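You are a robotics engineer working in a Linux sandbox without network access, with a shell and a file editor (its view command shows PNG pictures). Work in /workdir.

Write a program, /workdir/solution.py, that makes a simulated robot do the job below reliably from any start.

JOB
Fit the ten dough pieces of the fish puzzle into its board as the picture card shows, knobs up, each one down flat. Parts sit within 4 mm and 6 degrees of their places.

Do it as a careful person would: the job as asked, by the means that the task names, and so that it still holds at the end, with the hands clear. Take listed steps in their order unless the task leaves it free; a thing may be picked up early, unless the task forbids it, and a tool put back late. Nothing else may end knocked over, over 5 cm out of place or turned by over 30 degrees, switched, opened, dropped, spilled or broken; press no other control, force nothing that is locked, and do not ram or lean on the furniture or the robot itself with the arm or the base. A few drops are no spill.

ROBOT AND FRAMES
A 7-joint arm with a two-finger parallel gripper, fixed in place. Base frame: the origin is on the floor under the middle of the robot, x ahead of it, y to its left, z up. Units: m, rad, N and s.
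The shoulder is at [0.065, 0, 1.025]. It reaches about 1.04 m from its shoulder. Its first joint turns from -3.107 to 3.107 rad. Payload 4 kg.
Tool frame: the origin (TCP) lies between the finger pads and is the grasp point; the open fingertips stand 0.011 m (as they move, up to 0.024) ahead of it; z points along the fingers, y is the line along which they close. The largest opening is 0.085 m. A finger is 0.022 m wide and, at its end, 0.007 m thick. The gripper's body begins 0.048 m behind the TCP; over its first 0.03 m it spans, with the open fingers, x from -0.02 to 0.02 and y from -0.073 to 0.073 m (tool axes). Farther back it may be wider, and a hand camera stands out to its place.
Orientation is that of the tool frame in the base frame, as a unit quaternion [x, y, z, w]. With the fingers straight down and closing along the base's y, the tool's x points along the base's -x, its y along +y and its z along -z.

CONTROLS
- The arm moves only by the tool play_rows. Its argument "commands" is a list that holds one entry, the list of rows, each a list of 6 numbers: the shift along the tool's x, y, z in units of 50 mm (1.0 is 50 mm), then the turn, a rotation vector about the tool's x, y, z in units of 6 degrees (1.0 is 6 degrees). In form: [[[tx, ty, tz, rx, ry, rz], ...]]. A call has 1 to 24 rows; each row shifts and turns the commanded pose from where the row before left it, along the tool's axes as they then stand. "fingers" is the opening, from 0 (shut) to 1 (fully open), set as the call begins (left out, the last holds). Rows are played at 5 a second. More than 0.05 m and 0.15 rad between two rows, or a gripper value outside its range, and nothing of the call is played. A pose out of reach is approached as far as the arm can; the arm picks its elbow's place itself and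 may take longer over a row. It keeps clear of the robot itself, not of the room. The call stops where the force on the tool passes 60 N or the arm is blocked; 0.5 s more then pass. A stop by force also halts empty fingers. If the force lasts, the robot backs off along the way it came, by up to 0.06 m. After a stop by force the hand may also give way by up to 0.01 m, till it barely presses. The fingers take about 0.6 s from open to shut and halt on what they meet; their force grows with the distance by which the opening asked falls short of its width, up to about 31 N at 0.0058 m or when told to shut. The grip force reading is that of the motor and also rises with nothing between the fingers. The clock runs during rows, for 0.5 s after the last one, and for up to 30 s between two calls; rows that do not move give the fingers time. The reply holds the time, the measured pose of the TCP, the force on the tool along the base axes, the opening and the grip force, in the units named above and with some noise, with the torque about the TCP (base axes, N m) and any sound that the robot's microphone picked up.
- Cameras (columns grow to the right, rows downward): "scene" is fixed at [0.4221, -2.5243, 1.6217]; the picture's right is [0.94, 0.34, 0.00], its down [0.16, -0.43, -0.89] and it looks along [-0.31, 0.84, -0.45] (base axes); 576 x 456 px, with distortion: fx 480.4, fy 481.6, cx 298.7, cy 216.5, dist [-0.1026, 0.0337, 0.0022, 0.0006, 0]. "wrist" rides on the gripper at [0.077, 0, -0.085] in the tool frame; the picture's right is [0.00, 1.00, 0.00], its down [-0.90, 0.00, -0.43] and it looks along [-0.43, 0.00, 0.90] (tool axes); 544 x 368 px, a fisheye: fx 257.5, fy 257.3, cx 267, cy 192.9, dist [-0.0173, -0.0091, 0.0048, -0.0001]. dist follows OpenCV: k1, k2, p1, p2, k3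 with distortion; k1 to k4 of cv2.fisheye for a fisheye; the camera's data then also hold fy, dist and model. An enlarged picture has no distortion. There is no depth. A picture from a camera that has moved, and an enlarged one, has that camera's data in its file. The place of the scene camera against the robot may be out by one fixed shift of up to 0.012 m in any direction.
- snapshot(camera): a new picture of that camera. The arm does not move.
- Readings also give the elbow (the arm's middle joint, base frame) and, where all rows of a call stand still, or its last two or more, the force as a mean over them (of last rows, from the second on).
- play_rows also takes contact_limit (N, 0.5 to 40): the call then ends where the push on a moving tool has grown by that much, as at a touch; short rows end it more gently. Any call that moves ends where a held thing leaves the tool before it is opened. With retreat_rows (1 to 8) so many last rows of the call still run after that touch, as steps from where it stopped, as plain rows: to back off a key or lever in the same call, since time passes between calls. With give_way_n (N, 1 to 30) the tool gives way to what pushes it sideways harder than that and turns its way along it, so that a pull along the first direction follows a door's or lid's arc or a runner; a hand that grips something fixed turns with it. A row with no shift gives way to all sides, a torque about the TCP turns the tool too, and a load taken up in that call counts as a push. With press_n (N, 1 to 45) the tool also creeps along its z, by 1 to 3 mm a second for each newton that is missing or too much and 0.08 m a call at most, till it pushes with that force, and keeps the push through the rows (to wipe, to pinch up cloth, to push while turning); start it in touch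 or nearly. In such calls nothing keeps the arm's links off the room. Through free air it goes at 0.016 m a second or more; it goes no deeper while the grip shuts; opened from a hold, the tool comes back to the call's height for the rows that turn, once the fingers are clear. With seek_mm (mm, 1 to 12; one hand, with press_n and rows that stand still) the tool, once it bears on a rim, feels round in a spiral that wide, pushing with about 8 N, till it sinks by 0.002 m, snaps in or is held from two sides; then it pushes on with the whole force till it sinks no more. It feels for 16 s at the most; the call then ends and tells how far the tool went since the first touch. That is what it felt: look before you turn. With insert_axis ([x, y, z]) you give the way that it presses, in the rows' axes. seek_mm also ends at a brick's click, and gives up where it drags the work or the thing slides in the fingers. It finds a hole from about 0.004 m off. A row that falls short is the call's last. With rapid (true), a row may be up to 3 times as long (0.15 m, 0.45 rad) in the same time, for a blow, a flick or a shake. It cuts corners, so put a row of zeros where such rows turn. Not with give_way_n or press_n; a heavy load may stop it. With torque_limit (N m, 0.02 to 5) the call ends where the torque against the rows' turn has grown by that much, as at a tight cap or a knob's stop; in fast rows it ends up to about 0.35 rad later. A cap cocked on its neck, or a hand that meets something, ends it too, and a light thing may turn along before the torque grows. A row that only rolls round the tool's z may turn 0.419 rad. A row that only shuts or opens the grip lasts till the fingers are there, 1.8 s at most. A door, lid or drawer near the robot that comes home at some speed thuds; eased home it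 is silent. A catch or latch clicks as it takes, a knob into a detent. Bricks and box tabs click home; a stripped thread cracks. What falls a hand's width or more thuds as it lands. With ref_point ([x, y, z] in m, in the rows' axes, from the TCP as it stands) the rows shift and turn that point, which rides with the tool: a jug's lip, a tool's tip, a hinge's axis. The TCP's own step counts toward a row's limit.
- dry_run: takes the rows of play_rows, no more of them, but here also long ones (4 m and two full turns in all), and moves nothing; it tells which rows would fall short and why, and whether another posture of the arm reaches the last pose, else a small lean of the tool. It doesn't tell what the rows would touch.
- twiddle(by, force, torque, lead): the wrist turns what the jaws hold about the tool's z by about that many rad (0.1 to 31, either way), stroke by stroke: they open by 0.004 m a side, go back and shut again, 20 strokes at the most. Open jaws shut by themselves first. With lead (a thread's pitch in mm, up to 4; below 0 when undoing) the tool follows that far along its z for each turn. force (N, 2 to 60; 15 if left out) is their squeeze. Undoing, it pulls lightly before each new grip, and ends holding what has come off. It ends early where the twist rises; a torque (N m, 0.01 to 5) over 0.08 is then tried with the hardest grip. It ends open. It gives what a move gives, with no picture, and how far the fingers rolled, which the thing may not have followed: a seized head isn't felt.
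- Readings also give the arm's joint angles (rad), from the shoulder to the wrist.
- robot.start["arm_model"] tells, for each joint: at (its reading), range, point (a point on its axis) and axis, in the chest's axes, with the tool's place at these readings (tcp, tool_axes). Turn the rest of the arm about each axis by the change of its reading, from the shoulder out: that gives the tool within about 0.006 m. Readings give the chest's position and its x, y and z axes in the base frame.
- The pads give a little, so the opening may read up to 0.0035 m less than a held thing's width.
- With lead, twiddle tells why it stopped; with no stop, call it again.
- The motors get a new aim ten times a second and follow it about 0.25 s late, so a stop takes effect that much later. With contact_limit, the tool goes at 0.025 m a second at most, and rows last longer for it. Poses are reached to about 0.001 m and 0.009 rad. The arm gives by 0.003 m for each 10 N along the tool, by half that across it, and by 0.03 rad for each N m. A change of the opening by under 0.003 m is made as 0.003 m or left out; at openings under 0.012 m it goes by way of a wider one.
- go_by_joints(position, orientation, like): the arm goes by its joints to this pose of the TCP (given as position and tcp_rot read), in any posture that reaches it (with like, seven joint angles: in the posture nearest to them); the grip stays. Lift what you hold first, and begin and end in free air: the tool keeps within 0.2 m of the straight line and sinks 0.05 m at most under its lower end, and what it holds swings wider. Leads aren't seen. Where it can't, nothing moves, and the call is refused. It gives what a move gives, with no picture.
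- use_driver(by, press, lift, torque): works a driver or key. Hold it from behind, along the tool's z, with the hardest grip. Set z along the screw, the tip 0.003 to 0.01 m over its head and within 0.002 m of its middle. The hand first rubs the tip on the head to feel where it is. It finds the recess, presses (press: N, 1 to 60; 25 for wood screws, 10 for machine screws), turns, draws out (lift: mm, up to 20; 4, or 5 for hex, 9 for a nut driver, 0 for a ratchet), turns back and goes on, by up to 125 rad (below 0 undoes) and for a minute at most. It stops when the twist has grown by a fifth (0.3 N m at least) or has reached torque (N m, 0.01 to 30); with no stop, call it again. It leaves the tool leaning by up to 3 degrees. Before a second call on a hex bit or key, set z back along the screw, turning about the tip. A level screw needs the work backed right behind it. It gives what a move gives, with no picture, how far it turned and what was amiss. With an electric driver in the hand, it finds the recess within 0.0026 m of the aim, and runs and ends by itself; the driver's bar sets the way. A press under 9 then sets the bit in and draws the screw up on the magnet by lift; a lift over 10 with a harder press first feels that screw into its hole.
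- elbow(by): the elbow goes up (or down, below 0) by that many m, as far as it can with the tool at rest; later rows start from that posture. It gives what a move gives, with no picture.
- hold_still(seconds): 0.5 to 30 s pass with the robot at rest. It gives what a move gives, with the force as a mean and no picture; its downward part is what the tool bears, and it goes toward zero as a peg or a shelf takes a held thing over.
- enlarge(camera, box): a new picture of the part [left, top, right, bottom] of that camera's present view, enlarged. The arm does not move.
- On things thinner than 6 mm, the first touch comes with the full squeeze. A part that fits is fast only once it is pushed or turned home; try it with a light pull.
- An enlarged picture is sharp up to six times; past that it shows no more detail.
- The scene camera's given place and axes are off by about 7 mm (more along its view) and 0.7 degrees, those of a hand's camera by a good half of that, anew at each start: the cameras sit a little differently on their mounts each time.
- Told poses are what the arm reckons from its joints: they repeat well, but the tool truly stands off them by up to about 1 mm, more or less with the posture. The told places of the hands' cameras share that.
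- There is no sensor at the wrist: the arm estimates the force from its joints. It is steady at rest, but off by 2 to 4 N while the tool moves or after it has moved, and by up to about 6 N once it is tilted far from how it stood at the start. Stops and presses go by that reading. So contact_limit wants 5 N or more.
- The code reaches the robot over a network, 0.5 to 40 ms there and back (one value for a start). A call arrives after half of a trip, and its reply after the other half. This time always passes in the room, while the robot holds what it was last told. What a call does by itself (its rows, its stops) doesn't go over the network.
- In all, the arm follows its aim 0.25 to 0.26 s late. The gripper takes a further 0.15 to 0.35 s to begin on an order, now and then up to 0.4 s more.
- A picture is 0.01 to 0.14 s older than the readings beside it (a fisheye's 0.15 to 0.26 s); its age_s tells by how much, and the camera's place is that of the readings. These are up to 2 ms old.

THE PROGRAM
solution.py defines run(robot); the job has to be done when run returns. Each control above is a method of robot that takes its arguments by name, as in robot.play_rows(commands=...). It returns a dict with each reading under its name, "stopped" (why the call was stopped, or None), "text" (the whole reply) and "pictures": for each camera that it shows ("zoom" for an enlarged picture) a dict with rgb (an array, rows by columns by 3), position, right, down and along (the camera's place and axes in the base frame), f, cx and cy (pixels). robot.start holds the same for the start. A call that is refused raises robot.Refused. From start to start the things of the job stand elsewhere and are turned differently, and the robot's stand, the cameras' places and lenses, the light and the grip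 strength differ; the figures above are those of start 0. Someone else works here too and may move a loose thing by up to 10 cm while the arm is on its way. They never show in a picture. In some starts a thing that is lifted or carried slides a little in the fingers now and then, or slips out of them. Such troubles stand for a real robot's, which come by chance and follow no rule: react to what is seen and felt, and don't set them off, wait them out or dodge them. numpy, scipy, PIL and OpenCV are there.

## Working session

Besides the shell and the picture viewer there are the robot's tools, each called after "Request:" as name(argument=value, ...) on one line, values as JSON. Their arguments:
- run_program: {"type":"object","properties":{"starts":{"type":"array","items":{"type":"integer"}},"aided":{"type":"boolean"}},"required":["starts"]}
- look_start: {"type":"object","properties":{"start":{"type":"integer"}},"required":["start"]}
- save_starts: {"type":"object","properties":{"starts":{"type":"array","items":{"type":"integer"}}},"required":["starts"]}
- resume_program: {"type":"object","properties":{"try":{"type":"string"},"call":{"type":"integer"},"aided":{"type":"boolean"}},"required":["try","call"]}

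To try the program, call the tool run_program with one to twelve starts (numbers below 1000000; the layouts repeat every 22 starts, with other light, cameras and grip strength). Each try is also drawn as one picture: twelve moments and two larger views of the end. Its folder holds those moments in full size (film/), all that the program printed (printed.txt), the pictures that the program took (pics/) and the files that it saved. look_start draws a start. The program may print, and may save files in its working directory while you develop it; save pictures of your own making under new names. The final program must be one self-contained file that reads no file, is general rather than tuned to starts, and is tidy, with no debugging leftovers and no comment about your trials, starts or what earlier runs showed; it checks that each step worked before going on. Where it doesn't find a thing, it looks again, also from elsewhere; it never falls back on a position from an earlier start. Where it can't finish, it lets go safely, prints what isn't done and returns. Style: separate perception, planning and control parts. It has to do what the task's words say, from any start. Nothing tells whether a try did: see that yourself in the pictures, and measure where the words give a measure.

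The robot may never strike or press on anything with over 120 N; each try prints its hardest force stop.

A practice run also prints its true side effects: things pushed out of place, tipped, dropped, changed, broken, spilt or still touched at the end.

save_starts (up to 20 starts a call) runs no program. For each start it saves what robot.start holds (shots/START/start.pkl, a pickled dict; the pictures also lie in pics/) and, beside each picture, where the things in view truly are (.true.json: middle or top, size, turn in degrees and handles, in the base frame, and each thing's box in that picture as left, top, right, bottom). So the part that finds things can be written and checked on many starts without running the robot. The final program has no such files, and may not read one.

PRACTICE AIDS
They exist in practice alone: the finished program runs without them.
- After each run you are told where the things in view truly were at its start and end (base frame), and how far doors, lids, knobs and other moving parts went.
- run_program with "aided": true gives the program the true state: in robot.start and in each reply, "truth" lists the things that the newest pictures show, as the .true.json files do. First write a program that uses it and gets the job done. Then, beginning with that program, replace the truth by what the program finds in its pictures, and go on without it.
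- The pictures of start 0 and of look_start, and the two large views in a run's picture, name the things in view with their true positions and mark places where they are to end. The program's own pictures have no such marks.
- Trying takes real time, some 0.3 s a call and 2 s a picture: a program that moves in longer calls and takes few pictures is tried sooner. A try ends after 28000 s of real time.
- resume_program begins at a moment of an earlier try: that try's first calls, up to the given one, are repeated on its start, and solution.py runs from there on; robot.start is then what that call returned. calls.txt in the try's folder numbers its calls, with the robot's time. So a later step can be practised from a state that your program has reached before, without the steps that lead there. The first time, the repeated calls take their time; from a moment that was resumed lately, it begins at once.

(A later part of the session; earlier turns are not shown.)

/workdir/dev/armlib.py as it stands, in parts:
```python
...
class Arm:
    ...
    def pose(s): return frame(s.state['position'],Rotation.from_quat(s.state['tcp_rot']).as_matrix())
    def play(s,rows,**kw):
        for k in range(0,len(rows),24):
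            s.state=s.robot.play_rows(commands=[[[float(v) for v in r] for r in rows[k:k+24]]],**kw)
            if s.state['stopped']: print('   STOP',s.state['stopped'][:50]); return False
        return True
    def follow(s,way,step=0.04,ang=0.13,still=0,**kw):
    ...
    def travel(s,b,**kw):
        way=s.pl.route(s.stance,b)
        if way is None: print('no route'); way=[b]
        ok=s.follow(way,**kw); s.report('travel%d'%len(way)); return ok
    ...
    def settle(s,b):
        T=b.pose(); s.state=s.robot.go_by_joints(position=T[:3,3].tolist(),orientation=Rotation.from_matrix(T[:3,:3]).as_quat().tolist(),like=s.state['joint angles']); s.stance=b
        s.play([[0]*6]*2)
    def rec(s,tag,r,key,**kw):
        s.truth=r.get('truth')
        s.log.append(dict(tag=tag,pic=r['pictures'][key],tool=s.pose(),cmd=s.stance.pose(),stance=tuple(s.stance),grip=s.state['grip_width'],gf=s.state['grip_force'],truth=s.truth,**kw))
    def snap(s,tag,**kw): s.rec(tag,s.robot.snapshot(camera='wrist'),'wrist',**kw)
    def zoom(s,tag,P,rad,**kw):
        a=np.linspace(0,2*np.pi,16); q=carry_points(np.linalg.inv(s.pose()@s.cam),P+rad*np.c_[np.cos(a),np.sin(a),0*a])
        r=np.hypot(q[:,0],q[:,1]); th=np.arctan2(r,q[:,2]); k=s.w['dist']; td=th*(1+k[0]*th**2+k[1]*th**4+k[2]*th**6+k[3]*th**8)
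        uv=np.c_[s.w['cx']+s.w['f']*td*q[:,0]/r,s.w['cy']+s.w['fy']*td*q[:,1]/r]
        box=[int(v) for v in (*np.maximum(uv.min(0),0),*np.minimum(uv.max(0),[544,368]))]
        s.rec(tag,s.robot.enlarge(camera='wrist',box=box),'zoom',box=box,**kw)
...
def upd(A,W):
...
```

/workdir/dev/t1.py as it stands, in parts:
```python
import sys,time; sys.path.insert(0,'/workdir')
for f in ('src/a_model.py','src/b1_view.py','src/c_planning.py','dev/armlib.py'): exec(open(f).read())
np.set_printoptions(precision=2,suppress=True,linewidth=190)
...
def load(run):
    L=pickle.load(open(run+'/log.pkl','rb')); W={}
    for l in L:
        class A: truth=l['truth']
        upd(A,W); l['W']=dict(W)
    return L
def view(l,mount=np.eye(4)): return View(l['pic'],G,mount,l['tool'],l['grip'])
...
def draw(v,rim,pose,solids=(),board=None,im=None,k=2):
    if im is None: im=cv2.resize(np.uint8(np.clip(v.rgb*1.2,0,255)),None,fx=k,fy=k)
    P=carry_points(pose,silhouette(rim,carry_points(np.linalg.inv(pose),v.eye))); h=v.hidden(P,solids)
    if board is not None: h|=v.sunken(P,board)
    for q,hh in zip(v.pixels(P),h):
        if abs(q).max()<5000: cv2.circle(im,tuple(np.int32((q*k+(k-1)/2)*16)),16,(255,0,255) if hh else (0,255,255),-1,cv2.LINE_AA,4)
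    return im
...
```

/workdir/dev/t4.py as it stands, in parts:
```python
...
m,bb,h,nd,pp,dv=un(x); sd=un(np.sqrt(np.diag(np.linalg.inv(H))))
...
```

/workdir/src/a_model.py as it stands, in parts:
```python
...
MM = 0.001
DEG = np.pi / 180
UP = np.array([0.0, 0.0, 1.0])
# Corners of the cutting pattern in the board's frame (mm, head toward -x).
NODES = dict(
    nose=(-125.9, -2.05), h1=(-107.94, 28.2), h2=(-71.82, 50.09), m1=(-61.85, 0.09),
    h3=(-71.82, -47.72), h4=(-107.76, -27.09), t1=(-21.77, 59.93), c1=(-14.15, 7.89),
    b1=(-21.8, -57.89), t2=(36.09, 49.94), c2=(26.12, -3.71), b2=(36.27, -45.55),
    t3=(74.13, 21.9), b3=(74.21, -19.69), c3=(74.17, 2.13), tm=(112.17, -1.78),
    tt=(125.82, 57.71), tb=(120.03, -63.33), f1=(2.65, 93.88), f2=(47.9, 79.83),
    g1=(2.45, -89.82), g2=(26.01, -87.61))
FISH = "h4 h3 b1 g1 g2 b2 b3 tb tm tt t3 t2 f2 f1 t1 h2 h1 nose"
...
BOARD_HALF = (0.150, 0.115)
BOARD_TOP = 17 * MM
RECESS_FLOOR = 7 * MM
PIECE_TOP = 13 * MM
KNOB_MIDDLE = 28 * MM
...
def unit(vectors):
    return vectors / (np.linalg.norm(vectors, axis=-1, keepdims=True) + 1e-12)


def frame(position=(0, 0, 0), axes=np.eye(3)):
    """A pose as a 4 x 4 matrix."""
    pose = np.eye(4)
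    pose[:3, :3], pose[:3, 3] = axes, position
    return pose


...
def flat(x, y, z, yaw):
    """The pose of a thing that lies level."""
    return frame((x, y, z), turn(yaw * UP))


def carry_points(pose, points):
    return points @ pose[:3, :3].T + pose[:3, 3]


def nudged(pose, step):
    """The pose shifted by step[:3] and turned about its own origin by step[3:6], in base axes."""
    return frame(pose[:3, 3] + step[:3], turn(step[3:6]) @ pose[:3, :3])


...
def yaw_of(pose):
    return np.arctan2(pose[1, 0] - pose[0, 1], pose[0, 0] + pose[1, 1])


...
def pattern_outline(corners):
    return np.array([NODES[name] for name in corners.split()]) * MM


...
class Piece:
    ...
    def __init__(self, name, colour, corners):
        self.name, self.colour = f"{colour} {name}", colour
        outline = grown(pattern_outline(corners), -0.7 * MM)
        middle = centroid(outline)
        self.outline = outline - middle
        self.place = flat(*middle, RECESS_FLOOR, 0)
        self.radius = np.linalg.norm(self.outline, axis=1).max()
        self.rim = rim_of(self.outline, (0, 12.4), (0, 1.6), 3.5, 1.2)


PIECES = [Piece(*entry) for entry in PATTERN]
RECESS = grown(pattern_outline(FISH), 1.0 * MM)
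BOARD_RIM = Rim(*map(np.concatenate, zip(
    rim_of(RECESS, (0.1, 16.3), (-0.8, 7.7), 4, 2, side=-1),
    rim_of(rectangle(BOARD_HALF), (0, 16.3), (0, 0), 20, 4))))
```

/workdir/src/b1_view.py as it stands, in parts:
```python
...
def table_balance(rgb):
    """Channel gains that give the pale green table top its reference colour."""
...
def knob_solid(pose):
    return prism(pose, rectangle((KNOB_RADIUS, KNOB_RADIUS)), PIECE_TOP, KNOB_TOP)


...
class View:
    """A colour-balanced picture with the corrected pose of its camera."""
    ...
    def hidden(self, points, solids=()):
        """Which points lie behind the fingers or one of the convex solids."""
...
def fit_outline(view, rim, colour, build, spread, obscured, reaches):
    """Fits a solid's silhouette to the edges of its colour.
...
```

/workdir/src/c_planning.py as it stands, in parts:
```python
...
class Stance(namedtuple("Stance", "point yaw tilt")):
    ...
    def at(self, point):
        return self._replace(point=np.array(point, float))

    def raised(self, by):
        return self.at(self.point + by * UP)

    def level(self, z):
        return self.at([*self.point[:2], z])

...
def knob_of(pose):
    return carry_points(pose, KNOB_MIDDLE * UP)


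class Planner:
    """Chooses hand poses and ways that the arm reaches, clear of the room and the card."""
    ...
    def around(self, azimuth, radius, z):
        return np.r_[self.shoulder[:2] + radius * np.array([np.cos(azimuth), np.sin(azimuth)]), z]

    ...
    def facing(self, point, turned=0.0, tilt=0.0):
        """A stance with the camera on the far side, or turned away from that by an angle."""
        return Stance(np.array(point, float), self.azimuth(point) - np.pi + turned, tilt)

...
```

```bash
cd /workdir; python - <<'E'
s=open('src/a_model.py').read()
a=s.index('NODES = dict('); b=s.index('FISH =')
s=s[:a]+'''NODES = dict(
    nose=(-126, -2), h1=(-108, 28), h2=(-72, 50), m1=(-62, 0), h3=(-72, -48), h4=(-108, -27),
    t1=(-22, 60), c1=(-14, 8), b1=(-22, -58), t2=(36, 50), c2=(26, -4), b2=(36, -46),
    t3=(74, 22), b3=(74, -20), c3=(74, 2), tm=(112, -2), tt=(126, 58), tb=(120, -64),
    f1=(2, 94), f2=(48, 80), g1=(2, -90), g2=(26, -88))
'''+s[b:]
s=s.replace("(0, 12.4), (0, 1.6)","(-0.05, 12.0), (-0.05, 1.3)").replace("pattern_outline(FISH), 1.0","pattern_outline(FISH), 0.7").replace("(0.1, 16.3), (-0.8, 7.7)","(0, 16.2), (-0.7, 7.9)").replace("(0, 16.3), (0, 0), 20","(-0.15, 16.7), (0, 0), 20")
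s=s.replace("BOARD_TOP = 17 * MM","BOARD_TOP = 16.7 * MM").replace("RECESS_FLOOR = 7 * MM","RECESS_FLOOR = 7.8 * MM").replace("PIECE_TOP = 13 * MM","PIECE_TOP = 12.5 * MM")
open('src/a_model.py','w').write(s)
E
python dev/t4.py | head -18
cat > dev/t5.py <<'E'
exec(open('dev/t1.py').read().split("if __name__")[0])
L=load('runs/012_start0'); G,M,B=pickle.load(open('dev/cal0.pkl','rb'))
def squashed(T,u,sy,sx,sz=0):
    u=T[:3,:3].T@u; u[2]=0; u=unit(u); w=np.cross(UP,u)
    return T@frame(axes=np.eye(3)+sy*np.outer(u,u)+sx*np.outer(w,w)+sz*np.outer(UP,UP))
ims=[]
for n,l in enumerate(L[1:]):
    v=view(l,M); i=l['i']; P=PIECES[i]; T=flat(*l['W'][i][:2,3],.73+(0.0035 if l['tag']=='lift' else 0),yaw_of(l['W'][i])); u=v.tool[:3,1]
    f=fit_outline(v,P.rim,P.colour,lambda p:squashed(nudged(T,p),u,p[6],p[7]),[.003,.003,.0003,.002,.002,.03,.1,.05],lambda Q:v.hidden(Q,[knob_solid(T)]),(.008,.004,.002,.001))
    kn=carry_points(np.linalg.inv(v.tool),knob_of(f.pose))
    if i in(1,2,4): print(l['tag'],i,round(l['stance'][2]/DEG),l['grip'],l['gf'],'p',f.params[:6]*K,'sq %',f.params[6:]*100,'sd',np.sqrt(np.diag(f.covariance))[[0,1,5,6,7]]*[1e3,1e3,57,100,100],round(f.support,2),f.length,'knob',kn*1e3)
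    if i==2 and l['tag'] in('shut','lift'): ims.append(draw(v,P.rim,f.pose,[knob_solid(T)],k=1)[60:480,60:480])
cv2.imwrite('pics/m.png',np.vstack([np.hstack(ims[r*4:r*4+4]) for r in range(3)])[...,::-1])
E
python dev/t5.py
```

```text
84 74
0 0.6 1581.5981544302394
1 1 1344.4520985381735
2 1 1322.6993079598806
3 1 1318.8555387703586
4 1 1318.0070964583447
mount [ 0.31  3.9   1.71 -0.3   0.19  0.05] board [468.97 435.74 729.99] -42.64914158275344
h [recess,outer,piece][upper,lower][off,z]
 [[ 0.01 -0.06 -0.   -0.12]
 [ 0.02 -0.12  0.03  0.  ]
 [-0.01 -0.   -0.    0.06]] 
 [[0.05 0.53 0.03 0.52]
 [0.06 0.51 0.09 0.1 ]
 [0.02 0.5  0.03 0.5 ]]
[[ 0.01  0.07  0.    0.02  0.03  0.05  0.06  0.03  0.08 -0.02  0.18  0.23  0.18  0.25  0.06  0.1   0.01  0.13  0.25 -0.19  0.11  0.01]
 [-0.07  0.17  0.04 -0.1   0.01 -0.16  0.01 -0.18 -0.03  0.02  0.19  0.19 -0.03  0.14 -0.04  0.02 -0.09  0.27  0.02  0.05 -0.11 -0.01]]
[0.1  0.14 0.11 0.17 0.14 0.18]
{'nose': (-125.99, -2.07), 'h1': (-107.93, 28.17), 'h2': (-72.0, 50.04), 'm1': (-61.98, -0.1), 'h3': (-71.97, -47.99), 'h4': (-107.95, -27.16), 't1': (-21.94, 60.01), 'c1': (-13.97, 7.82), 'b1': (-21.92, -58.03), 't2': (35.98, 50.02), 'c2': (26.18, -3.81), 'b2': (36.23, -45.81), 't3': (74.18, 21.97), 'b3': (74.25, -19.86), 'c3': (74.06, 1.96), 'tm': (112.1, -1.98), 'tt': (126.01, 57.91), 'tb': (120.13, -63.73), 'f1': (2.25, 94.02), 'f2': (47.81, 80.05), 'g1': (2.11, -90.11), 'g2': (26.01, -88.01)}
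open 1 0 0.0283 0.0 p [-1.33  0.37  0.01  0.    0.   -0.06] sq % [0.34 0.6 ] sd [0.2  0.1  0.27 0.54 0.45] 0.93 97 knob [-0.33 -0.21 13.49]
shut 1 0 0.0123 0.7 p [-1.28  0.24  0.01 -0.    0.    0.23] sq % [-10.08   0.7 ] sd [0.21 0.09 0.27 0.51 0.48] 0.94 90 knob [-0.3   0.02 13.59]
lift 1 0 0.0123 0.8 p [-0.71  0.35 -0.01  0.   -0.   -0.31] sq % [-10.03  -0.39] sd [0.22 0.09 0.28 0.46 0.6 ] 0.89 86 knob [ 0.26 -0.36 14.31]
rel 1 0 0.0283 0.1 p [-0.45 -0.62 -0.    0.    0.   -0.19] sq % [-6.92  0.08] sd [0.21 0.1  0.31 0.51 0.46] 0.92 87 knob [-0.24  0.16 14.4 ]
open 1 0 0.0283 0.0 p [-0.62 -0.23 -0.02  0.    0.   -1.64] sq % [ 2.94 -6.53] sd [0.11 0.24 0.27 0.66 0.62] 0.72 73 knob [ 0.38 -0.23 11.92]
shut 1 0 0.0123 1.0 p [-0.08  0.28 -0.03  0.   -0.    0.27] sq % [-12.27  -7.52] sd [0.11 0.21 0.26 0.7  0.53] 0.8 73 knob [ 0.99  0.17 11.94]
lift 1 0 0.0123 0.6 p [-0.29  1.42 -0.04  0.   -0.   -0.22] sq % [-11.7  -6.5] sd [0.09 0.24 0.29 0.59 0.77] 0.77 70 knob [ 1.51 -0.02 11.63]
rel 1 0 0.0283 0.0 p [-0.67  0.44 -0.03  0.    0.   -0.99] sq % [-4.84 -6.8 ] sd [0.1  0.24 0.3  0.63 0.61] 0.75 78 knob [-0.01 -0.33 11.93]
open 1 16 0.0283 0.0 p [-1.25  0.78 -0.01  0.    0.   -0.86] sq % [-8.85 -4.97] sd [0.14 0.15 0.35 0.64 0.38] 0.99 80 knob [-3.97 -0.61 15.73]
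shut 1 16 0.0129 0.3 p [-1.1  -0.16 -0.01 -0.    0.   -0.87] sq % [-8.67 -5.02] sd [0.15 0.15 0.39 0.63 0.45] 0.87 68 knob [-3.86 -0.56 15.87]
lift 1 16 0.0129 1.3 p [-1.65  0.46 -0.01 -0.    0.   -1.02] sq % [-7.76 -4.37] sd [0.15 0.15 0.39 0.63 0.46] 0.87 68 knob [-4.77 -0.65 16.75]
rel 1 16 0.0283 0.0 p [-0.6   0.36 -0.02  0.    0.   -1.25] sq % [-8.97 -5.19] sd [0.14 0.15 0.35 0.63 0.38] 0.98 79 knob [-4.14 -0.65 16.3 ]
open 1 16 0.0283 0.0 p [-0.52  0.19 -0.02 -0.   -0.   -1.42] sq % [-5.64 -7.03] sd [0.1  0.16 0.35 1.25 0.61] 0.74 65 knob [-2.26 -0.21 13.52]
shut 1 16 0.0129 0.1 p [ 0.17  0.55 -0.03  0.   -0.   -0.14] sq % [-9.81 -7.99] sd [0.12 0.16 0.28 0.82 0.48] 0.83 72 knob [-1.74  0.48 13.67]
lift 1 16 0.0129 0.5 p [ 0.39  1.26 -0.04  0.   -0.    0.44] sq % [-11.73 -10.16] sd [0.12 0.17 0.31 0.94 0.48] 0.83 71 knob [-1.29  0.24 14.36]
rel 1 16 0.0276 0.1 p [-0.97 -0.34 -0.02 -0.   -0.   -0.77] sq % [-5.59 -7.01] sd [0.1  0.16 0.34 1.24 0.62] 0.74 66 knob [-2.25 -0.51 13.93]
open 1 32 0.0276 0.1 p [-1.3   0.05 -0.02  0.    0.   -0.4 ] sq % [-8.83 -5.26] sd [0.11 0.2  0.43 1.13 0.39] 0.96 67 knob [-4.53 -0.05 16.4 ]
shut 1 32 0.0129 0.2 p [-1.23  0.64 -0.02  0.    0.   -0.57] sq % [-8.81 -5.07] sd [0.11 0.15 0.4  0.63 0.43] 0.96 67 knob [-4.48 -0.53 16.55]
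lift 1 32 0.0129 0.0 p [-1.17  0.72 -0.02  0.    0.   -1.34] sq % [-10.72  -7.19] sd [0.11 0.15 0.4  0.62 0.43] 0.94 67 knob [-3.97 -0.72 17.49]
rel 1 32 0.0276 0.1 p [-1.27  0.21 -0.02  0.    0.   -1.3 ] sq % [-8.98 -5.26] sd [0.1  0.17 0.4  0.83 0.38] 0.97 69 knob [-4.37 -0.63 17.37]
open 1 32 0.0276 0.0 p [-0.95  0.16 -0.02 -0.    0.   -1.7 ] sq % [-5.7  -6.79] sd [0.1  0.13 0.4  1.89 0.71] 0.71 54 knob [-2.02  0.01 14.91]
shut 1 32 0.0119 1.4 p [-0.44  0.56 -0.03  0.   -0.   -0.3 ] sq % [-13.59  -7.97] sd [0.12 0.15 0.32 0.95 0.5 ] 0.71 57 knob [-1.57  0.38 15.32]
lift 1 32 0.0119 1.2 p [-0.32  0.37 -0.03  0.   -0.    0.1 ] sq % [-14.52  -8.22] sd [0.12 0.15 0.37 1.03 0.54] 0.74 55 knob [-1.99  0.12 15.55]
rel 1 32 0.028 0.1 p [-0.93  0.44 -0.02 -0.    0.   -0.94] sq % [-6.48 -6.72] sd [0.1  0.12 0.41 2.12 0.73] 0.73 55 knob [-2.56 -0.73 15.07]
open 2 0 0.028 0.0 p [-1.58  0.41  0.01  0.    0.    0.38] sq % [-0.72  0.62] sd [0.2  0.11 0.25 0.61 0.51] 0.95 107 knob [-0.84 -0.9  15.  ]
shut 2 0 0.0119 4.1 p [-1.55  0.77 -0.    0.   -0.    0.57] sq % [-13.95   0.22] sd [0.2  0.11 0.23 0.57 0.53] 0.96 99 knob [-0.87 -0.15 14.71]
lift 2 0 0.0115 3.4 p [-1.18 -0.44 -0.    0.   -0.    0.29] sq % [-14.52  -0.03] sd [0.2  0.11 0.22 0.56 0.52] 0.96 99 knob [-0.95  0.29 14.4 ]
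rel 2 0 0.0283 0.1 p [-0.87 -0.24  0.01 -0.    0.    0.2 ] sq % [-0.6  0.8] sd [0.2  0.11 0.25 0.64 0.51] 0.95 107 knob [-0.82  0.68 14.9 ]
open 2 0 0.0283 0.0 p [-0.47 -0.17  0.    0.    0.   -0.02] sq % [ 0.73 -0.99] sd [0.12 0.19 0.25 0.55 0.5 ] 0.94 105 knob [ 0.27  0.46 10.9 ]
shut 2 0 0.0119 3.4 p [-0.86 -0.07 -0.01  0.   -0.    0.46] sq % [-11.13  -1.31] sd [0.12 0.21 0.3  0.45 0.54] 0.9 92 knob [-0.3  -0.7  11.21]
lift 2 0 0.0119 3.3 p [-1.73 -0.32 -0.01 -0.   -0.01 -0.33] sq % [-11.55  -0.98] sd [0.12 0.21 0.32 0.45 0.54] 0.89 92 knob [-0.64 -0.18 11.21]
rel 2 0 0.0283 0.0 p [-1.74 -0.2   0.01  0.    0.   -0.48] sq % [ 0.42 -1.21] sd [0.12 0.19 0.25 0.59 0.5 ] 0.94 105 knob [-0.57 -0.43 11.89]
open 2 16 0.0283 0.1 p [-1.66 -0.4   0.01  0.    0.   -0.55] sq % [-1.45  0.7 ] sd [0.14 0.13 0.34 0.94 0.53] 0.9 91 knob [-4.18  0.29 15.75]
shut 2 16 0.0115 4.5 p [-1.77 -0.18 -0.    0.   -0.   -0.31] sq % [-15.28   0.34] sd [0.15 0.14 0.26 0.72 0.51] 0.93 91 knob [-4.31  0.19 15.72]
lift 2 16 0.0115 4.1 p [-0.75  0.01 -0.01  0.   -0.   -0.38] sq % [-16.05   0.27] sd [0.16 0.16 0.28 0.83 0.5 ] 0.95 92 knob [-4.26  0.43 16.16]
rel 2 16 0.0283 0.1 p [-1.09  0.18  0.    0.    0.   -0.53] sq % [-1.51  0.48] sd [0.14 0.12 0.33 0.89 0.52] 0.92 93 knob [-4.24  0.24 16.57]
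open 2 16 0.0283 0.1 p [-1.04  0.63 -0.    0.    0.   -0.3 ] sq % [-0.02 -1.37] sd [0.11 0.17 0.41 1.11 0.63] 0.93 99 knob [-1.86 -0.8  13.73]
shut 2 16 0.0119 3.2 p [-0.96  0.41 -0.01  0.   -0.   -0.2 ] sq % [-12.92  -1.75] sd [0.09 0.17 0.31 0.5  0.5 ] 0.93 88 knob [-2.08 -0.71 13.78]
lift 2 16 0.0119 3.5 p [-1.42 -0.56 -0.01  0.   -0.   -0.33] sq % [-13.39  -1.16] sd [0.1  0.17 0.31 0.5  0.51] 0.95 88 knob [-2.85 -0.36 14.58]
rel 2 16 0.028 0.0 p [-1.19  0.   -0.    0.    0.   -0.45] sq % [-0.06 -1.36] sd [0.11 0.17 0.41 1.11 0.63] 0.92 96 knob [-2.4  -0.61 13.78]
open 2 32 0.028 0.0 p [-1.34 -0.35  0.    0.   -0.   -0.56] sq % [-1.27  1.02] sd [0.09 0.13 0.46 1.35 0.62] 0.96 68 knob [-4.53  1.11 16.17]
shut 2 32 0.0119 4.8 p [-1.   -0.32 -0.01 -0.   -0.    0.07] sq % [-16.06   0.99] sd [0.12 0.16 0.34 1.09 0.49] 0.93 69 knob [-4.44  0.15 16.36]
lift 2 32 0.0115 4.2 p [-1.86 -0.36 -0.   -0.   -0.   -0.51] sq % [-16.28   1.35] sd [0.12 0.16 0.34 1.07 0.49] 0.95 69 knob [-4.97  0.36 16.95]
rel 2 32 0.0283 0.1 p [-1.51  0.06  0.   -0.   -0.    0.13] sq % [-1.97  0.87] sd [0.09 0.14 0.56 1.75 0.71] 0.97 67 knob [-4.56  0.2  17.08]
open 2 32 0.0283 0.0 p [-1.37  0.55 -0.    0.    0.    0.37] sq % [-0.38 -1.03] sd [0.11 0.14 0.58 1.75 0.79] 0.89 76 knob [-2.71 -1.08 14.6 ]
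shut 2 32 0.0119 4.4 p [-0.72  0.22 -0.01 -0.    0.    0.67] sq % [-12.49  -0.98] sd [0.09 0.17 0.33 0.68 0.53] 0.95 79 knob [-2.75 -0.46 14.7 ]
lift 2 32 0.0119 3.4 p [-0.81 -0.33 -0.01 -0.    0.    0.52] sq % [-12.92  -0.63] sd [0.09 0.17 0.33 0.69 0.52] 0.95 79 knob [-3.12 -0.42 14.93]
rel 2 32 0.028 0.0 p [-0.97  0.58 -0.    0.    0.    0.1 ] sq % [-0.75 -0.7 ] sd [0.11 0.14 0.63 1.96 0.84] 0.95 74 knob [-2.9  -0.74 14.52]
open 4 0 0.028 0.0 p [-1.51  0.19  0.01  0.    0.   -0.43] sq % [-0.35  0.74] sd [0.19 0.11 0.22 0.56 0.48] 0.94 103 knob [-1.62 -0.18 14.99]
shut 4 0 0.0115 5.4 p [-1.56  0.27 -0.    0.    0.   -0.48] sq % [-17.26   0.6 ] sd [0.19 0.11 0.22 0.54 0.47] 0.92 84 knob [-1.71  0.31 15.1 ]
lift 4 0 0.0115 5.0 p [-0.63 -0.17 -0.01 -0.    0.   -0.69] sq % [-17.44   0.13] sd [0.19 0.11 0.21 0.53 0.46] 0.91 83 knob [-1.46  0.41 15.01]
rel 4 0 0.028 0.0 p [-1.    0.13  0.01  0.    0.   -0.56] sq % [-0.56  0.47] sd [0.2  0.11 0.23 0.58 0.49] 0.93 100 knob [-1.65  0.2  14.2 ]
open 4 0 0.028 0.1 p [-0.94  0.02  0.01  0.    0.   -0.63] sq % [0.25 0.37] sd [0.16 0.18 0.29 0.76 0.51] 0.81 84 knob [-0.43 -0.44 10.89]
shut 4 0 0.0115 3.2 p [-0.36 -0.01 -0.01  0.    0.   -0.54] sq % [-15.24   0.11] sd [0.17 0.17 0.33 0.73 0.49] 0.8 78 knob [ 0.09 -0.39 11.11]
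lift 4 0 0.0119 3.8 p [-1.21  0.41 -0.    0.    0.   -0.39] sq % [-14.04   0.75] sd [0.17 0.17 0.33 0.75 0.5 ] 0.8 77 knob [-0.49 -0.36 11.3 ]
rel 4 0 0.028 0.1 p [-1.37  0.28  0.01  0.    0.    0.04] sq % [-0.07  0.18] sd [0.16 0.18 0.29 0.71 0.5 ] 0.84 88 knob [ 0.16 -0.38 11.4 ]
open 4 16 0.028 0.1 p [-1.73 -0.07  0.01  0.    0.    0.09] sq % [-0.05  0.6 ] sd [0.14 0.1  0.26 0.6  0.45] 0.95 101 knob [-4.72  1.08 16.44]
shut 4 16 0.0123 5.3 p [-1.39  0.79 -0.    0.    0.    0.18] sq % [-11.99   0.54] sd [0.13 0.11 0.25 0.59 0.44] 0.93 80 knob [-4.77  0.06 16.53]
rel 4 16 0.028 0.2 p [-1.5   0.78  0.    0.    0.   -0.52] sq % [-8.99  0.58] sd [0.13 0.11 0.29 0.68 0.44] 0.95 97 knob [-7.77  0.17 22.84]
open 4 16 0.028 0.0 p [-0.42 -0.39 -0.01  0.    0.    0.21] sq % [-1.93 -5.13] sd [0.17 0.2  0.54 1.44 0.72] 0.85 67 knob [-3.17 -0.12 12.83]
shut 4 16 0.0105 1.5 p [-0.73 -0.35 -0.03  0.    0.   -0.32] sq % [-23.75  -6.01] sd [0.13 0.14 0.38 1.02 0.46] 0.86 65 knob [-2.81  0.34 13.16]
lift 4 16 0.0109 1.8 p [-0.64 -0.28 -0.02  0.    0.   -0.52] sq % [-20.82  -5.68] sd [0.13 0.14 0.38 1.02 0.47] 0.88 64 knob [-3.27  0.79 12.92]
rel 4 16 0.0283 0.0 p [-0.23 -0.71 -0.02  0.01  0.    0.2 ] sq % [-11.26  -5.44] sd [0.17 0.19 0.57 1.59 0.64] 0.82 68 knob [-3.17  0.71 14.09]
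open 4 32 0.0283 0.0 p [-1.2  -1.46 -0.02  0.   -0.   -0.75] sq % [-4.15 -8.06] sd [0.12 0.21 0.37 1.24 0.54] 0.8 70 knob [-4.19  2.33 16.5 ]
shut 4 32 0.0112 3.7 p [-1.84  0.63 -0.02  0.    0.   -2.03] sq % [-19.45  -2.85] sd [0.14 0.24 0.47 1.06 0.56] 0.73 46 knob [-5.76 -0.31 15.64]
lift 4 32 0.0109 3.4 p [-2.21  0.77 -0.01  0.    0.   -2.89] sq % [-20.16  -1.79] sd [0.14 0.23 0.46 1.07 0.55] 0.71 45 knob [-6.41 -0.29 16.65]
rel 4 32 0.0283 0.0 p [-1.48 -1.16 -0.02  0.   -0.   -0.48] sq % [-4.28 -8.05] sd [0.12 0.21 0.37 1.24 0.55] 0.8 69 knob [-4.26  1.36 16.71]
open 4 32 0.0283 0.0 p [-0.89 -0.25 -0.02  0.    0.    0.68] sq % [-7.57 -6.34] sd [0.16 0.22 0.56 1.92 0.62] 0.8 56 knob [-3.35 -0.6  14.55]
shut 4 32 0.0101 5.7 p [-1.17  0.04 -0.03  0.   -0.   -0.07] sq % [-25.03  -6.39] sd [0.15 0.16 0.55 1.45 0.52] 0.92 55 knob [-3.46  0.38 14.69]
lift 4 32 0.0101 5.9 p [-0.   -0.71 -0.03  0.   -0.    0.21] sq % [-25.27  -6.3 ] sd [0.15 0.16 0.55 1.46 0.52] 0.92 55 knob [-3.32  0.44 14.94]
rel 4 32 0.0283 0.2 p [-0.54 -0.77 -0.02  0.    0.    0.8 ] sq % [-7.4  -6.51] sd [0.14 0.19 0.49 1.66 0.55] 0.84 59 knob [-3.48  0.98 14.25]
```

View /workdir/pics/m.png

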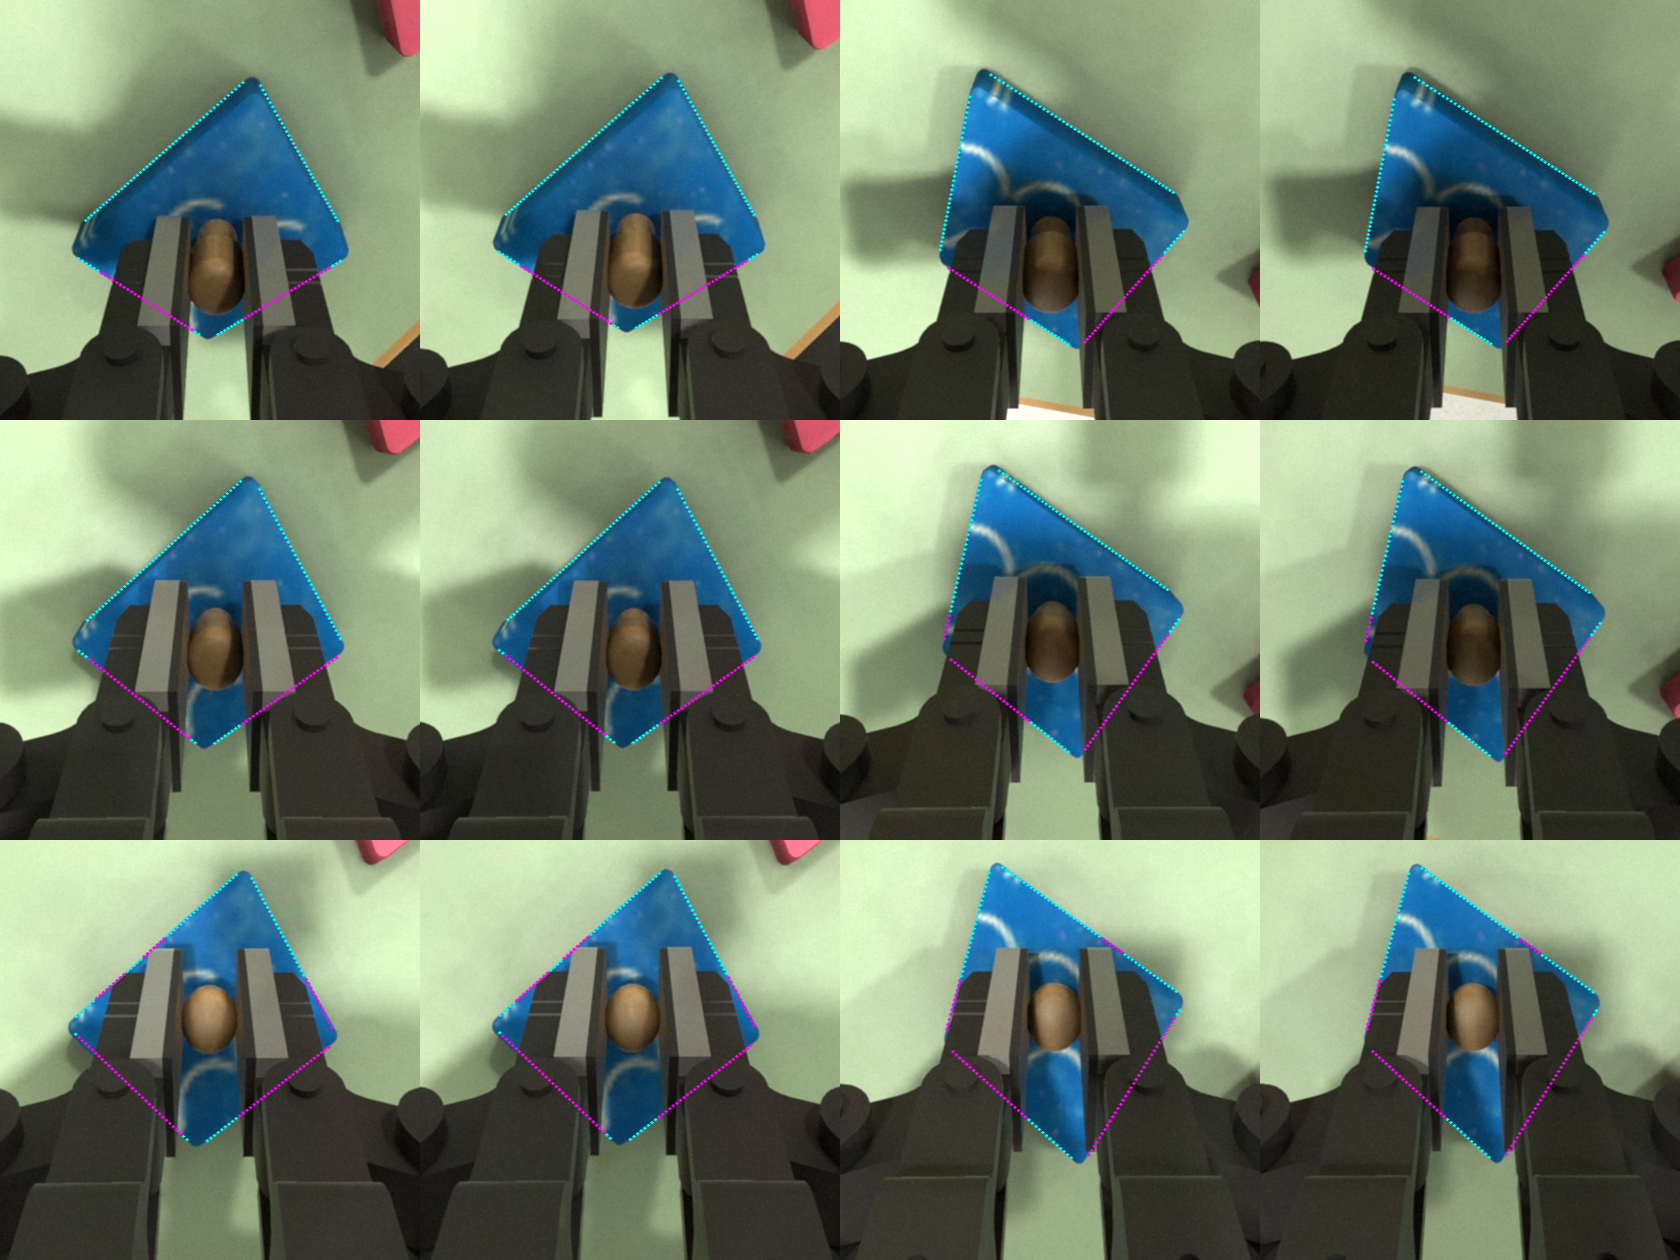

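```bash
cd /workdir; cat > dev/e8.py <<'E'
import time
def run(robot):
    np.set_printoptions(suppress=True,linewidth=200)
    pl=Planner(robot.start); A=Arm(robot,pl); W={}
    r=robot.snapshot(camera='wrist'); print(list(r),r['text'][:200])
    r=robot.dry_run(commands=[[[0]*6]]); print(list(r),r['text'][:200])
    A.follow([A.stance.at([0.35,0.3,1.0])])
    for f0,f in ((0.33,0.143),(0.33,0.143),(0.33,0.13),(0.33,0.118),(0.18,0.135),(0.18,0.135)):
        A.play([[0]*6],fingers=0.5); A.play([[0]*6],fingers=f0); A.play([[0]*6]*2); t0=A.state['t']
        A.play([[0,0,0.02,0,0,0]],fingers=f); print(f0,f,round(A.state['t']-t0,2),A.state['grip_width'],A.state['grip_force'])
        for k in range(16):
            A.rec('f%g_%g'%(f0,f),robot.enlarge(camera='wrist',box=[220,200,320,300]),'zoom'); time.sleep(0.06)
        A.play([[0]*6]); print('   ',round(A.state['t']-t0,2),A.state['grip_width'])
    pickle.dump(A.log,open('log.pkl','wb'))
E
cat src/a_model.py src/c_planning.py dev/armlib.py dev/e8.py > solution.py
```

```text
(no output)
```

Request:
run_program(starts=[0], aided=true)

```text
start 0: the program ran to its end; ended at 41 s after 129 calls; force stops 0; side effects: none; picture: runs/013_start0/film.png
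truly, at the start (base frame, m): puzzle board middle [0.47, 0.436, 0.738], turned -43.0 degrees; puzzle piece middle [0.701, 0.204, 0.747], turned -49.0 degrees; puzzle piece middle [0.408, 0.248, 0.747], turned -160.0 degrees; puzzle piece middle [0.459, 0.137, 0.747], turned 34.0 degrees; puzzle piece middle [0.308, 0.74, 0.747], turned 21.0 degrees; puzzle piece middle [0.532, 0.074, 0.747], turned -75.0 degrees; puzzle piece middle [0.222, 0.676, 0.747], turned 166.0 degrees; puzzle piece middle [0.56, 0.203, 0.747], turned 51.0 degrees; puzzle piece middle [0.212, 0.435, 0.747], turned 80.0 degrees; puzzle piece middle [0.629, 0.29, 0.747], turned -131.0 degrees; puzzle piece middle [0.089, 0.548, 0.747], turned 162.0 degrees
truly, at the end (base frame, m): puzzle board middle [0.47, 0.436, 0.738], turned -43.0 degrees; puzzle piece middle [0.408, 0.248, 0.747], turned -160.0 degrees; puzzle piece middle [0.459, 0.137, 0.747], turned 34.0 degrees; puzzle piece middle [0.308, 0.74, 0.747], turned 21.0 degrees; puzzle piece middle [0.532, 0.074, 0.747], turned -75.0 degrees; puzzle piece middle [0.222, 0.676, 0.747], turned 166.0 degrees; puzzle piece middle [0.56, 0.203, 0.747], turned 51.0 degrees; puzzle piece middle [0.212, 0.435, 0.747], turned 80.0 degrees; puzzle piece middle [0.629, 0.29, 0.747], turned -131.0 degrees; puzzle piece middle [0.089, 0.548, 0.747], turned 162.0 degrees
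['stopped', 'text', 'taken', 'truth', 'pictures'] taken
['stopped', 'text', 'every row is in reach', 'truth', 'pictures'] every row is in reach
0.33 0.143 1.2 0.0123 0.0
    3.1 0.0123
0.33 0.143 1.2 0.0129 0.1
    3.0 0.0129
0.33 0.13 1.3 0.0109 0.0
    3.1 0.0109
0.33 0.118 1.2 0.0091 0.0
    3.1 0.0091
0.18 0.135 1.2 0.0112 0.1
    3.0 0.0112
0.18 0.135 1.2 0.0112 0.1
    3.1 0.0112
```

```bash
cd /workdir; python - <<'E'
import pickle,numpy as np,cv2
L=pickle.load(open('runs/013_start0/log.pkl','rb'))
o=[]
for l in L:
    im=l['pic']['rgb'].astype(float).sum(2); r=im[250:260].mean(0); c=272
    d=r<170; a=c-np.argmax(d[c::-1]); b=c+np.argmax(d[c:]); o.append(b-a)
print(np.array(o).reshape(-1,16))
cv2.imwrite('pics/m.png',np.hstack([cv2.resize(l['pic']['rgb'],(200,200)) for l in L[:6]])[...,::-1])
E
sed -n 1,30p runs/013_start0/calls.txt | tr '\n' ';'
```

```text
[[168 168 168 168 168 168 168 168 168 168 168 168 168 168 168 168]
 [169 169 168 169 168 169 169 169 169 168 168 168 168 169 169 168]
 [141 141 141 141 142 142 142 142 142 142 142 142 142 142 141 142]
 [126 124 125 124 120 121 124 124 124 126 126 124 125 124 124 126]
 [152 150 152 152 152 152 152 152 151 152 152 152 152 152 152 152]
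 [152 152 152 152 152 152 152 152 152 152 152 152 152 152 152 152]]
1 0.0 s snapshot;2 0.0 s dry_run;3 2.5 s play_rows;4 4.3 s play_rows;5 5.4 s play_rows;6 6.3 s play_rows;7 7.5 s play_rows;8 7.5 s enlarge;9 7.6 s enlarge;10 7.7 s enlarge;11 7.8 s enlarge;12 7.8 s enlarge;13 7.9 s enlarge;14 8.0 s enlarge;15 8.1 s enlarge;16 8.1 s enlarge;17 8.2 s enlarge;18 8.2 s enlarge;19 8.3 s enlarge;20 8.4 s enlarge;21 8.5 s enlarge;22 8.5 s enlarge;23 8.6 s enlarge;24 9.4 s play_rows;25 10.5 s play_rows;26 11.6 s play_rows;27 12.5 s play_rows;28 13.7 s play_rows;29 13.7 s enlarge;30 13.8 s enlarge;
```

```bash
cd /workdir; cat > dev/e8.py <<'E'
import time
def affine(T,p): return T@frame(axes=np.eye(3)+np.array([[p[0],p[2],0],[p[2],p[1],0],[0,0,0]]))
def run(robot):
    np.set_printoptions(precision=1,suppress=True,linewidth=200)
    pl=Planner(robot.start); A=Arm(robot,pl); W={}; rng=np.random.default_rng(1)
    g=lambda:(round(A.state['t']-t0,1),round(A.state['grip_width']*1e3,1),A.state['grip_force'])
    A.travel(pl.facing(pl.around(45*DEG,0.52,1.1),0,0.4),still=2); A.snap('over'); upd(A,W)
    G=table_balance(A.log[0]['pic']['rgb']); M=nudged(np.eye(4),np.array([.31e-3,3.9e-3,1.7e-3,-.3*DEG,.19*DEG,.05*DEG]))
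    def shape(i):
        A.zoom('x',W[i][:3,3]+0.01*UP,0.06,i=i); l=A.log[-1]; v=View(l['pic'],G,M,l['tool'],l['grip']); P=PIECES[i]; T=W[i]
        f=fit_outline(v,P.rim,P.colour,lambda p:affine(nudged(T,p),p[6:]),[.003,.003,.0003,.002,.002,.03,.1,.1,.1],lambda Q:v.hidden(Q,[knob_solid(T)]),(.008,.004,.002,.001))
        W[i]=flat(*f.pose[:2,3],.73,yaw_of(nudged(T,f.params))); return (np.linalg.svd(f.pose[:2,:2])[1][1]-1)*100
    try:
        for i,seq in ((1,(0.13,)),(2,(0.18,0.135)),(4,(0.135,)),(6,(0.22,0.135)),(8,(0.18,0.13)),(7,(0.17,0.125)),(9,(0.18,0.142))):
            a=pl.facing(knob_of(W[i]),-30*DEG,16*DEG); A.follow([A.stance.level(0.83)]); A.travel(a.level(0.83),fingers=0.33); A.follow([a.raised(0.02)],still=2)
            s=shape(i); a=a.at(knob_of(W[i])); A.settle(a.raised(0.02)); A.follow([a],step=0.01); print(i,seq,'shape %.1f'%s)
            for k in range(7):
                o=[]
                for f in seq:
                    time.sleep(rng.uniform(0,.1)); t0=A.state['t']; A.play([[0]*6],fingers=f); o.append(g())
                A.play([[0]*6]*3); o.append(g()); A.play([[0]*6],fingers=0.33); A.play([[0]*6]*2)
                print('  ',o,'dent %.1f'%shape(i))
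    finally:
        pickle.dump(A.log,open('log.pkl','wb'))
E
cat src/a_model.py src/b1_view.py src/c_planning.py dev/armlib.py dev/e8.py > solution.py
```

```text
(no output)
```

Request:
run_program(starts=[0], aided=true)

```text
start 0: the program ran to its end; ended at 303 s after 331 calls; force stops 0; side effects: none; picture: runs/014_start0/film.png
truly, at the start (base frame, m): puzzle board middle [0.47, 0.436, 0.738], turned -43.0 degrees; puzzle piece middle [0.701, 0.204, 0.747], turned -49.0 degrees; puzzle piece middle [0.408, 0.248, 0.747], turned -160.0 degrees; puzzle piece middle [0.459, 0.137, 0.747], turned 34.0 degrees; puzzle piece middle [0.308, 0.74, 0.747], turned 21.0 degrees; puzzle piece middle [0.532, 0.074, 0.747], turned -75.0 degrees; puzzle piece middle [0.222, 0.676, 0.747], turned 166.0 degrees; puzzle piece middle [0.56, 0.203, 0.747], turned 51.0 degrees; puzzle piece middle [0.212, 0.435, 0.747], turned 80.0 degrees; puzzle piece middle [0.629, 0.29, 0.747], turned -131.0 degrees; puzzle piece middle [0.089, 0.548, 0.747], turned 162.0 degrees
truly, at the end (base frame, m): puzzle board middle [0.47, 0.436, 0.738], turned -43.0 degrees; puzzle piece middle [0.407, 0.249, 0.747], turned -158.0 degrees; puzzle piece middle [0.458, 0.136, 0.747], turned 35.0 degrees; puzzle piece middle [0.308, 0.74, 0.747], turned 21.0 degrees; puzzle piece middle [0.531, 0.073, 0.747], turned -75.0 degrees; puzzle piece middle [0.222, 0.676, 0.747], turned 166.0 degrees; puzzle piece middle [0.56, 0.203, 0.747], turned 49.0 degrees; puzzle piece middle [0.212, 0.436, 0.747], turned 79.0 degrees; puzzle piece middle [0.629, 0.29, 0.747], turned -130.0 degrees; puzzle piece middle [0.088, 0.548, 0.747], turned 164.0 degrees
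2, 11.2, 0.0), (2.3, 11.2, 0.1)] dent -20.9
  travel1 err [-0.2  1.  -0.9] [-0.1  0.2  0.2] q [ 0.9  0.9  0.7  1.4 -0.5  0.8 -0.2] elbow drop 0.031 g 0.028 0.0 F [-3.4, -0.7, -0.5]
8 (0.18, 0.13) shape -0.7
   [(1.2, 15.0, 0.0), (2.4, 10.9, 9.7), (3.5, 10.5, 7.8)] dent -7.4
   [(1.2, 15.7, 0.0), (1.0, 12.3, 3.9), (2.1, 11.5, 1.6)] dent -7.4
   STOP stopped in row 1: the held thing left the tool; th
   [(1.0, 15.7, 0.1), (2.0, 11.9, 2.5), (3.2, 11.9, 1.8)] dent -8.1
   [(0.9, 15.7, 0.1), (1.0, 11.9, 3.3), (2.1, 11.5, 1.5)] dent -8.1
   STOP stopped in row 3: the held thing left the tool; th
   [(1.2, 15.0, 0.1), (1.0, 11.5, 17.2), (1.9, 11.9, 2.6)] dent -8.0
   [(1.1, 15.7, 0.0), (1.0, 11.9, 2.7), (2.1, 11.5, 2.0)] dent -8.1
   STOP stopped in row 3: the held thing left the tool; th
   [(1.2, 15.7, 0.0), (0.9, 11.5, 16.4), (1.7, 12.9, 1.2)] dent -8.0
  travel1 err [-0.2 -1.   0.8] [ 0.1 -0.   0.2] q [ 1.7  0.5  0.5  2.  -0.2  0.4 -0.4] elbow drop 0.007 g 0.028 0.0 F [-0.1, -0.1, -1.2]
7 (0.17, 0.125) shape -1.5
   STOP stopped in row 3: the held thing left the tool; th
   [(1.2, 14.0, 0.0), (1.3, 11.5, 15.0), (2.2, 12.3, 3.5)] dent -7.5
   [(1.2, 14.0, 0.2), (1.3, 11.9, 4.4), (2.4, 11.5, 3.2)] dent -7.6
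   [(1.2, 14.0, 0.1), (1.1, 11.9, 3.7), (2.2, 11.5, 3.0)] dent -7.5
   [(1.3, 14.0, 0.0), (1.2, 11.9, 4.5), (2.3, 11.5, 2.3)] dent -7.6
   [(1.2, 14.0, 0.0), (1.3, 11.5, 4.9), (2.4, 11.2, 3.5)] dent -7.6
   STOP stopped in row 1: the held thing left the tool; th
   [(1.1, 14.7, 0.0), (2.1, 12.3, 4.1), (3.2, 11.5, 1.8)] dent -8.2
   [(1.2, 14.3, 0.0), (1.3, 11.9, 3.0), (2.4, 11.5, 2.2)] dent -8.2
  travel1 err [-0.2  1.6 -1.1] [-0.1 -0.2 -0.3] q [ 1.8  0.7  0.3  1.7 -0.1  0.6 -0.5] elbow drop 0.004 g 0.0283 0.1 F [-2.3, -1.8, -1.1]
9 (0.18, 0.142) shape -0.7
   STOP stopped in row 1: the held thing left the tool; th
   [(1.1, 15.0, 0.1), (1.3, 12.3, 0.0), (1.8, 22.0, 0.0)] dent -0.6
   STOP stopped in row 3: the held thing left the tool; th
   [(1.2, 15.0, 0.1), (1.2, 11.9, 0.0), (2.0, 13.3, 3.8)] dent -0.5
   [(1.1, 14.7, 0.1), (1.2, 12.9, 2.4), (2.4, 12.9, 2.1)] dent -0.5
   STOP stopped in row 3: the held thing left the tool; th
   [(1.2, 15.7, 0.1), (1.3, 12.9, 14.1), (2.1, 18.5, 2.7)] dent -0.5
   STOP stopped in row 2: the held thing left the tool; th
   [(1.2, 15.0, 0.0), (1.3, 10.5, 30.0), (2.0, 12.3, 0.1)] dent -8.8
   [(1.2, 14.7, 0.1), (1.2, 11.9, 0.5), (2.3, 11.9, 0.9)] dent -8.5
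   [(1.2, 15.0, 0.0), (1.2, 11.9, 0.2), (2.3, 11.9, 0.4)] dent -8.4
```

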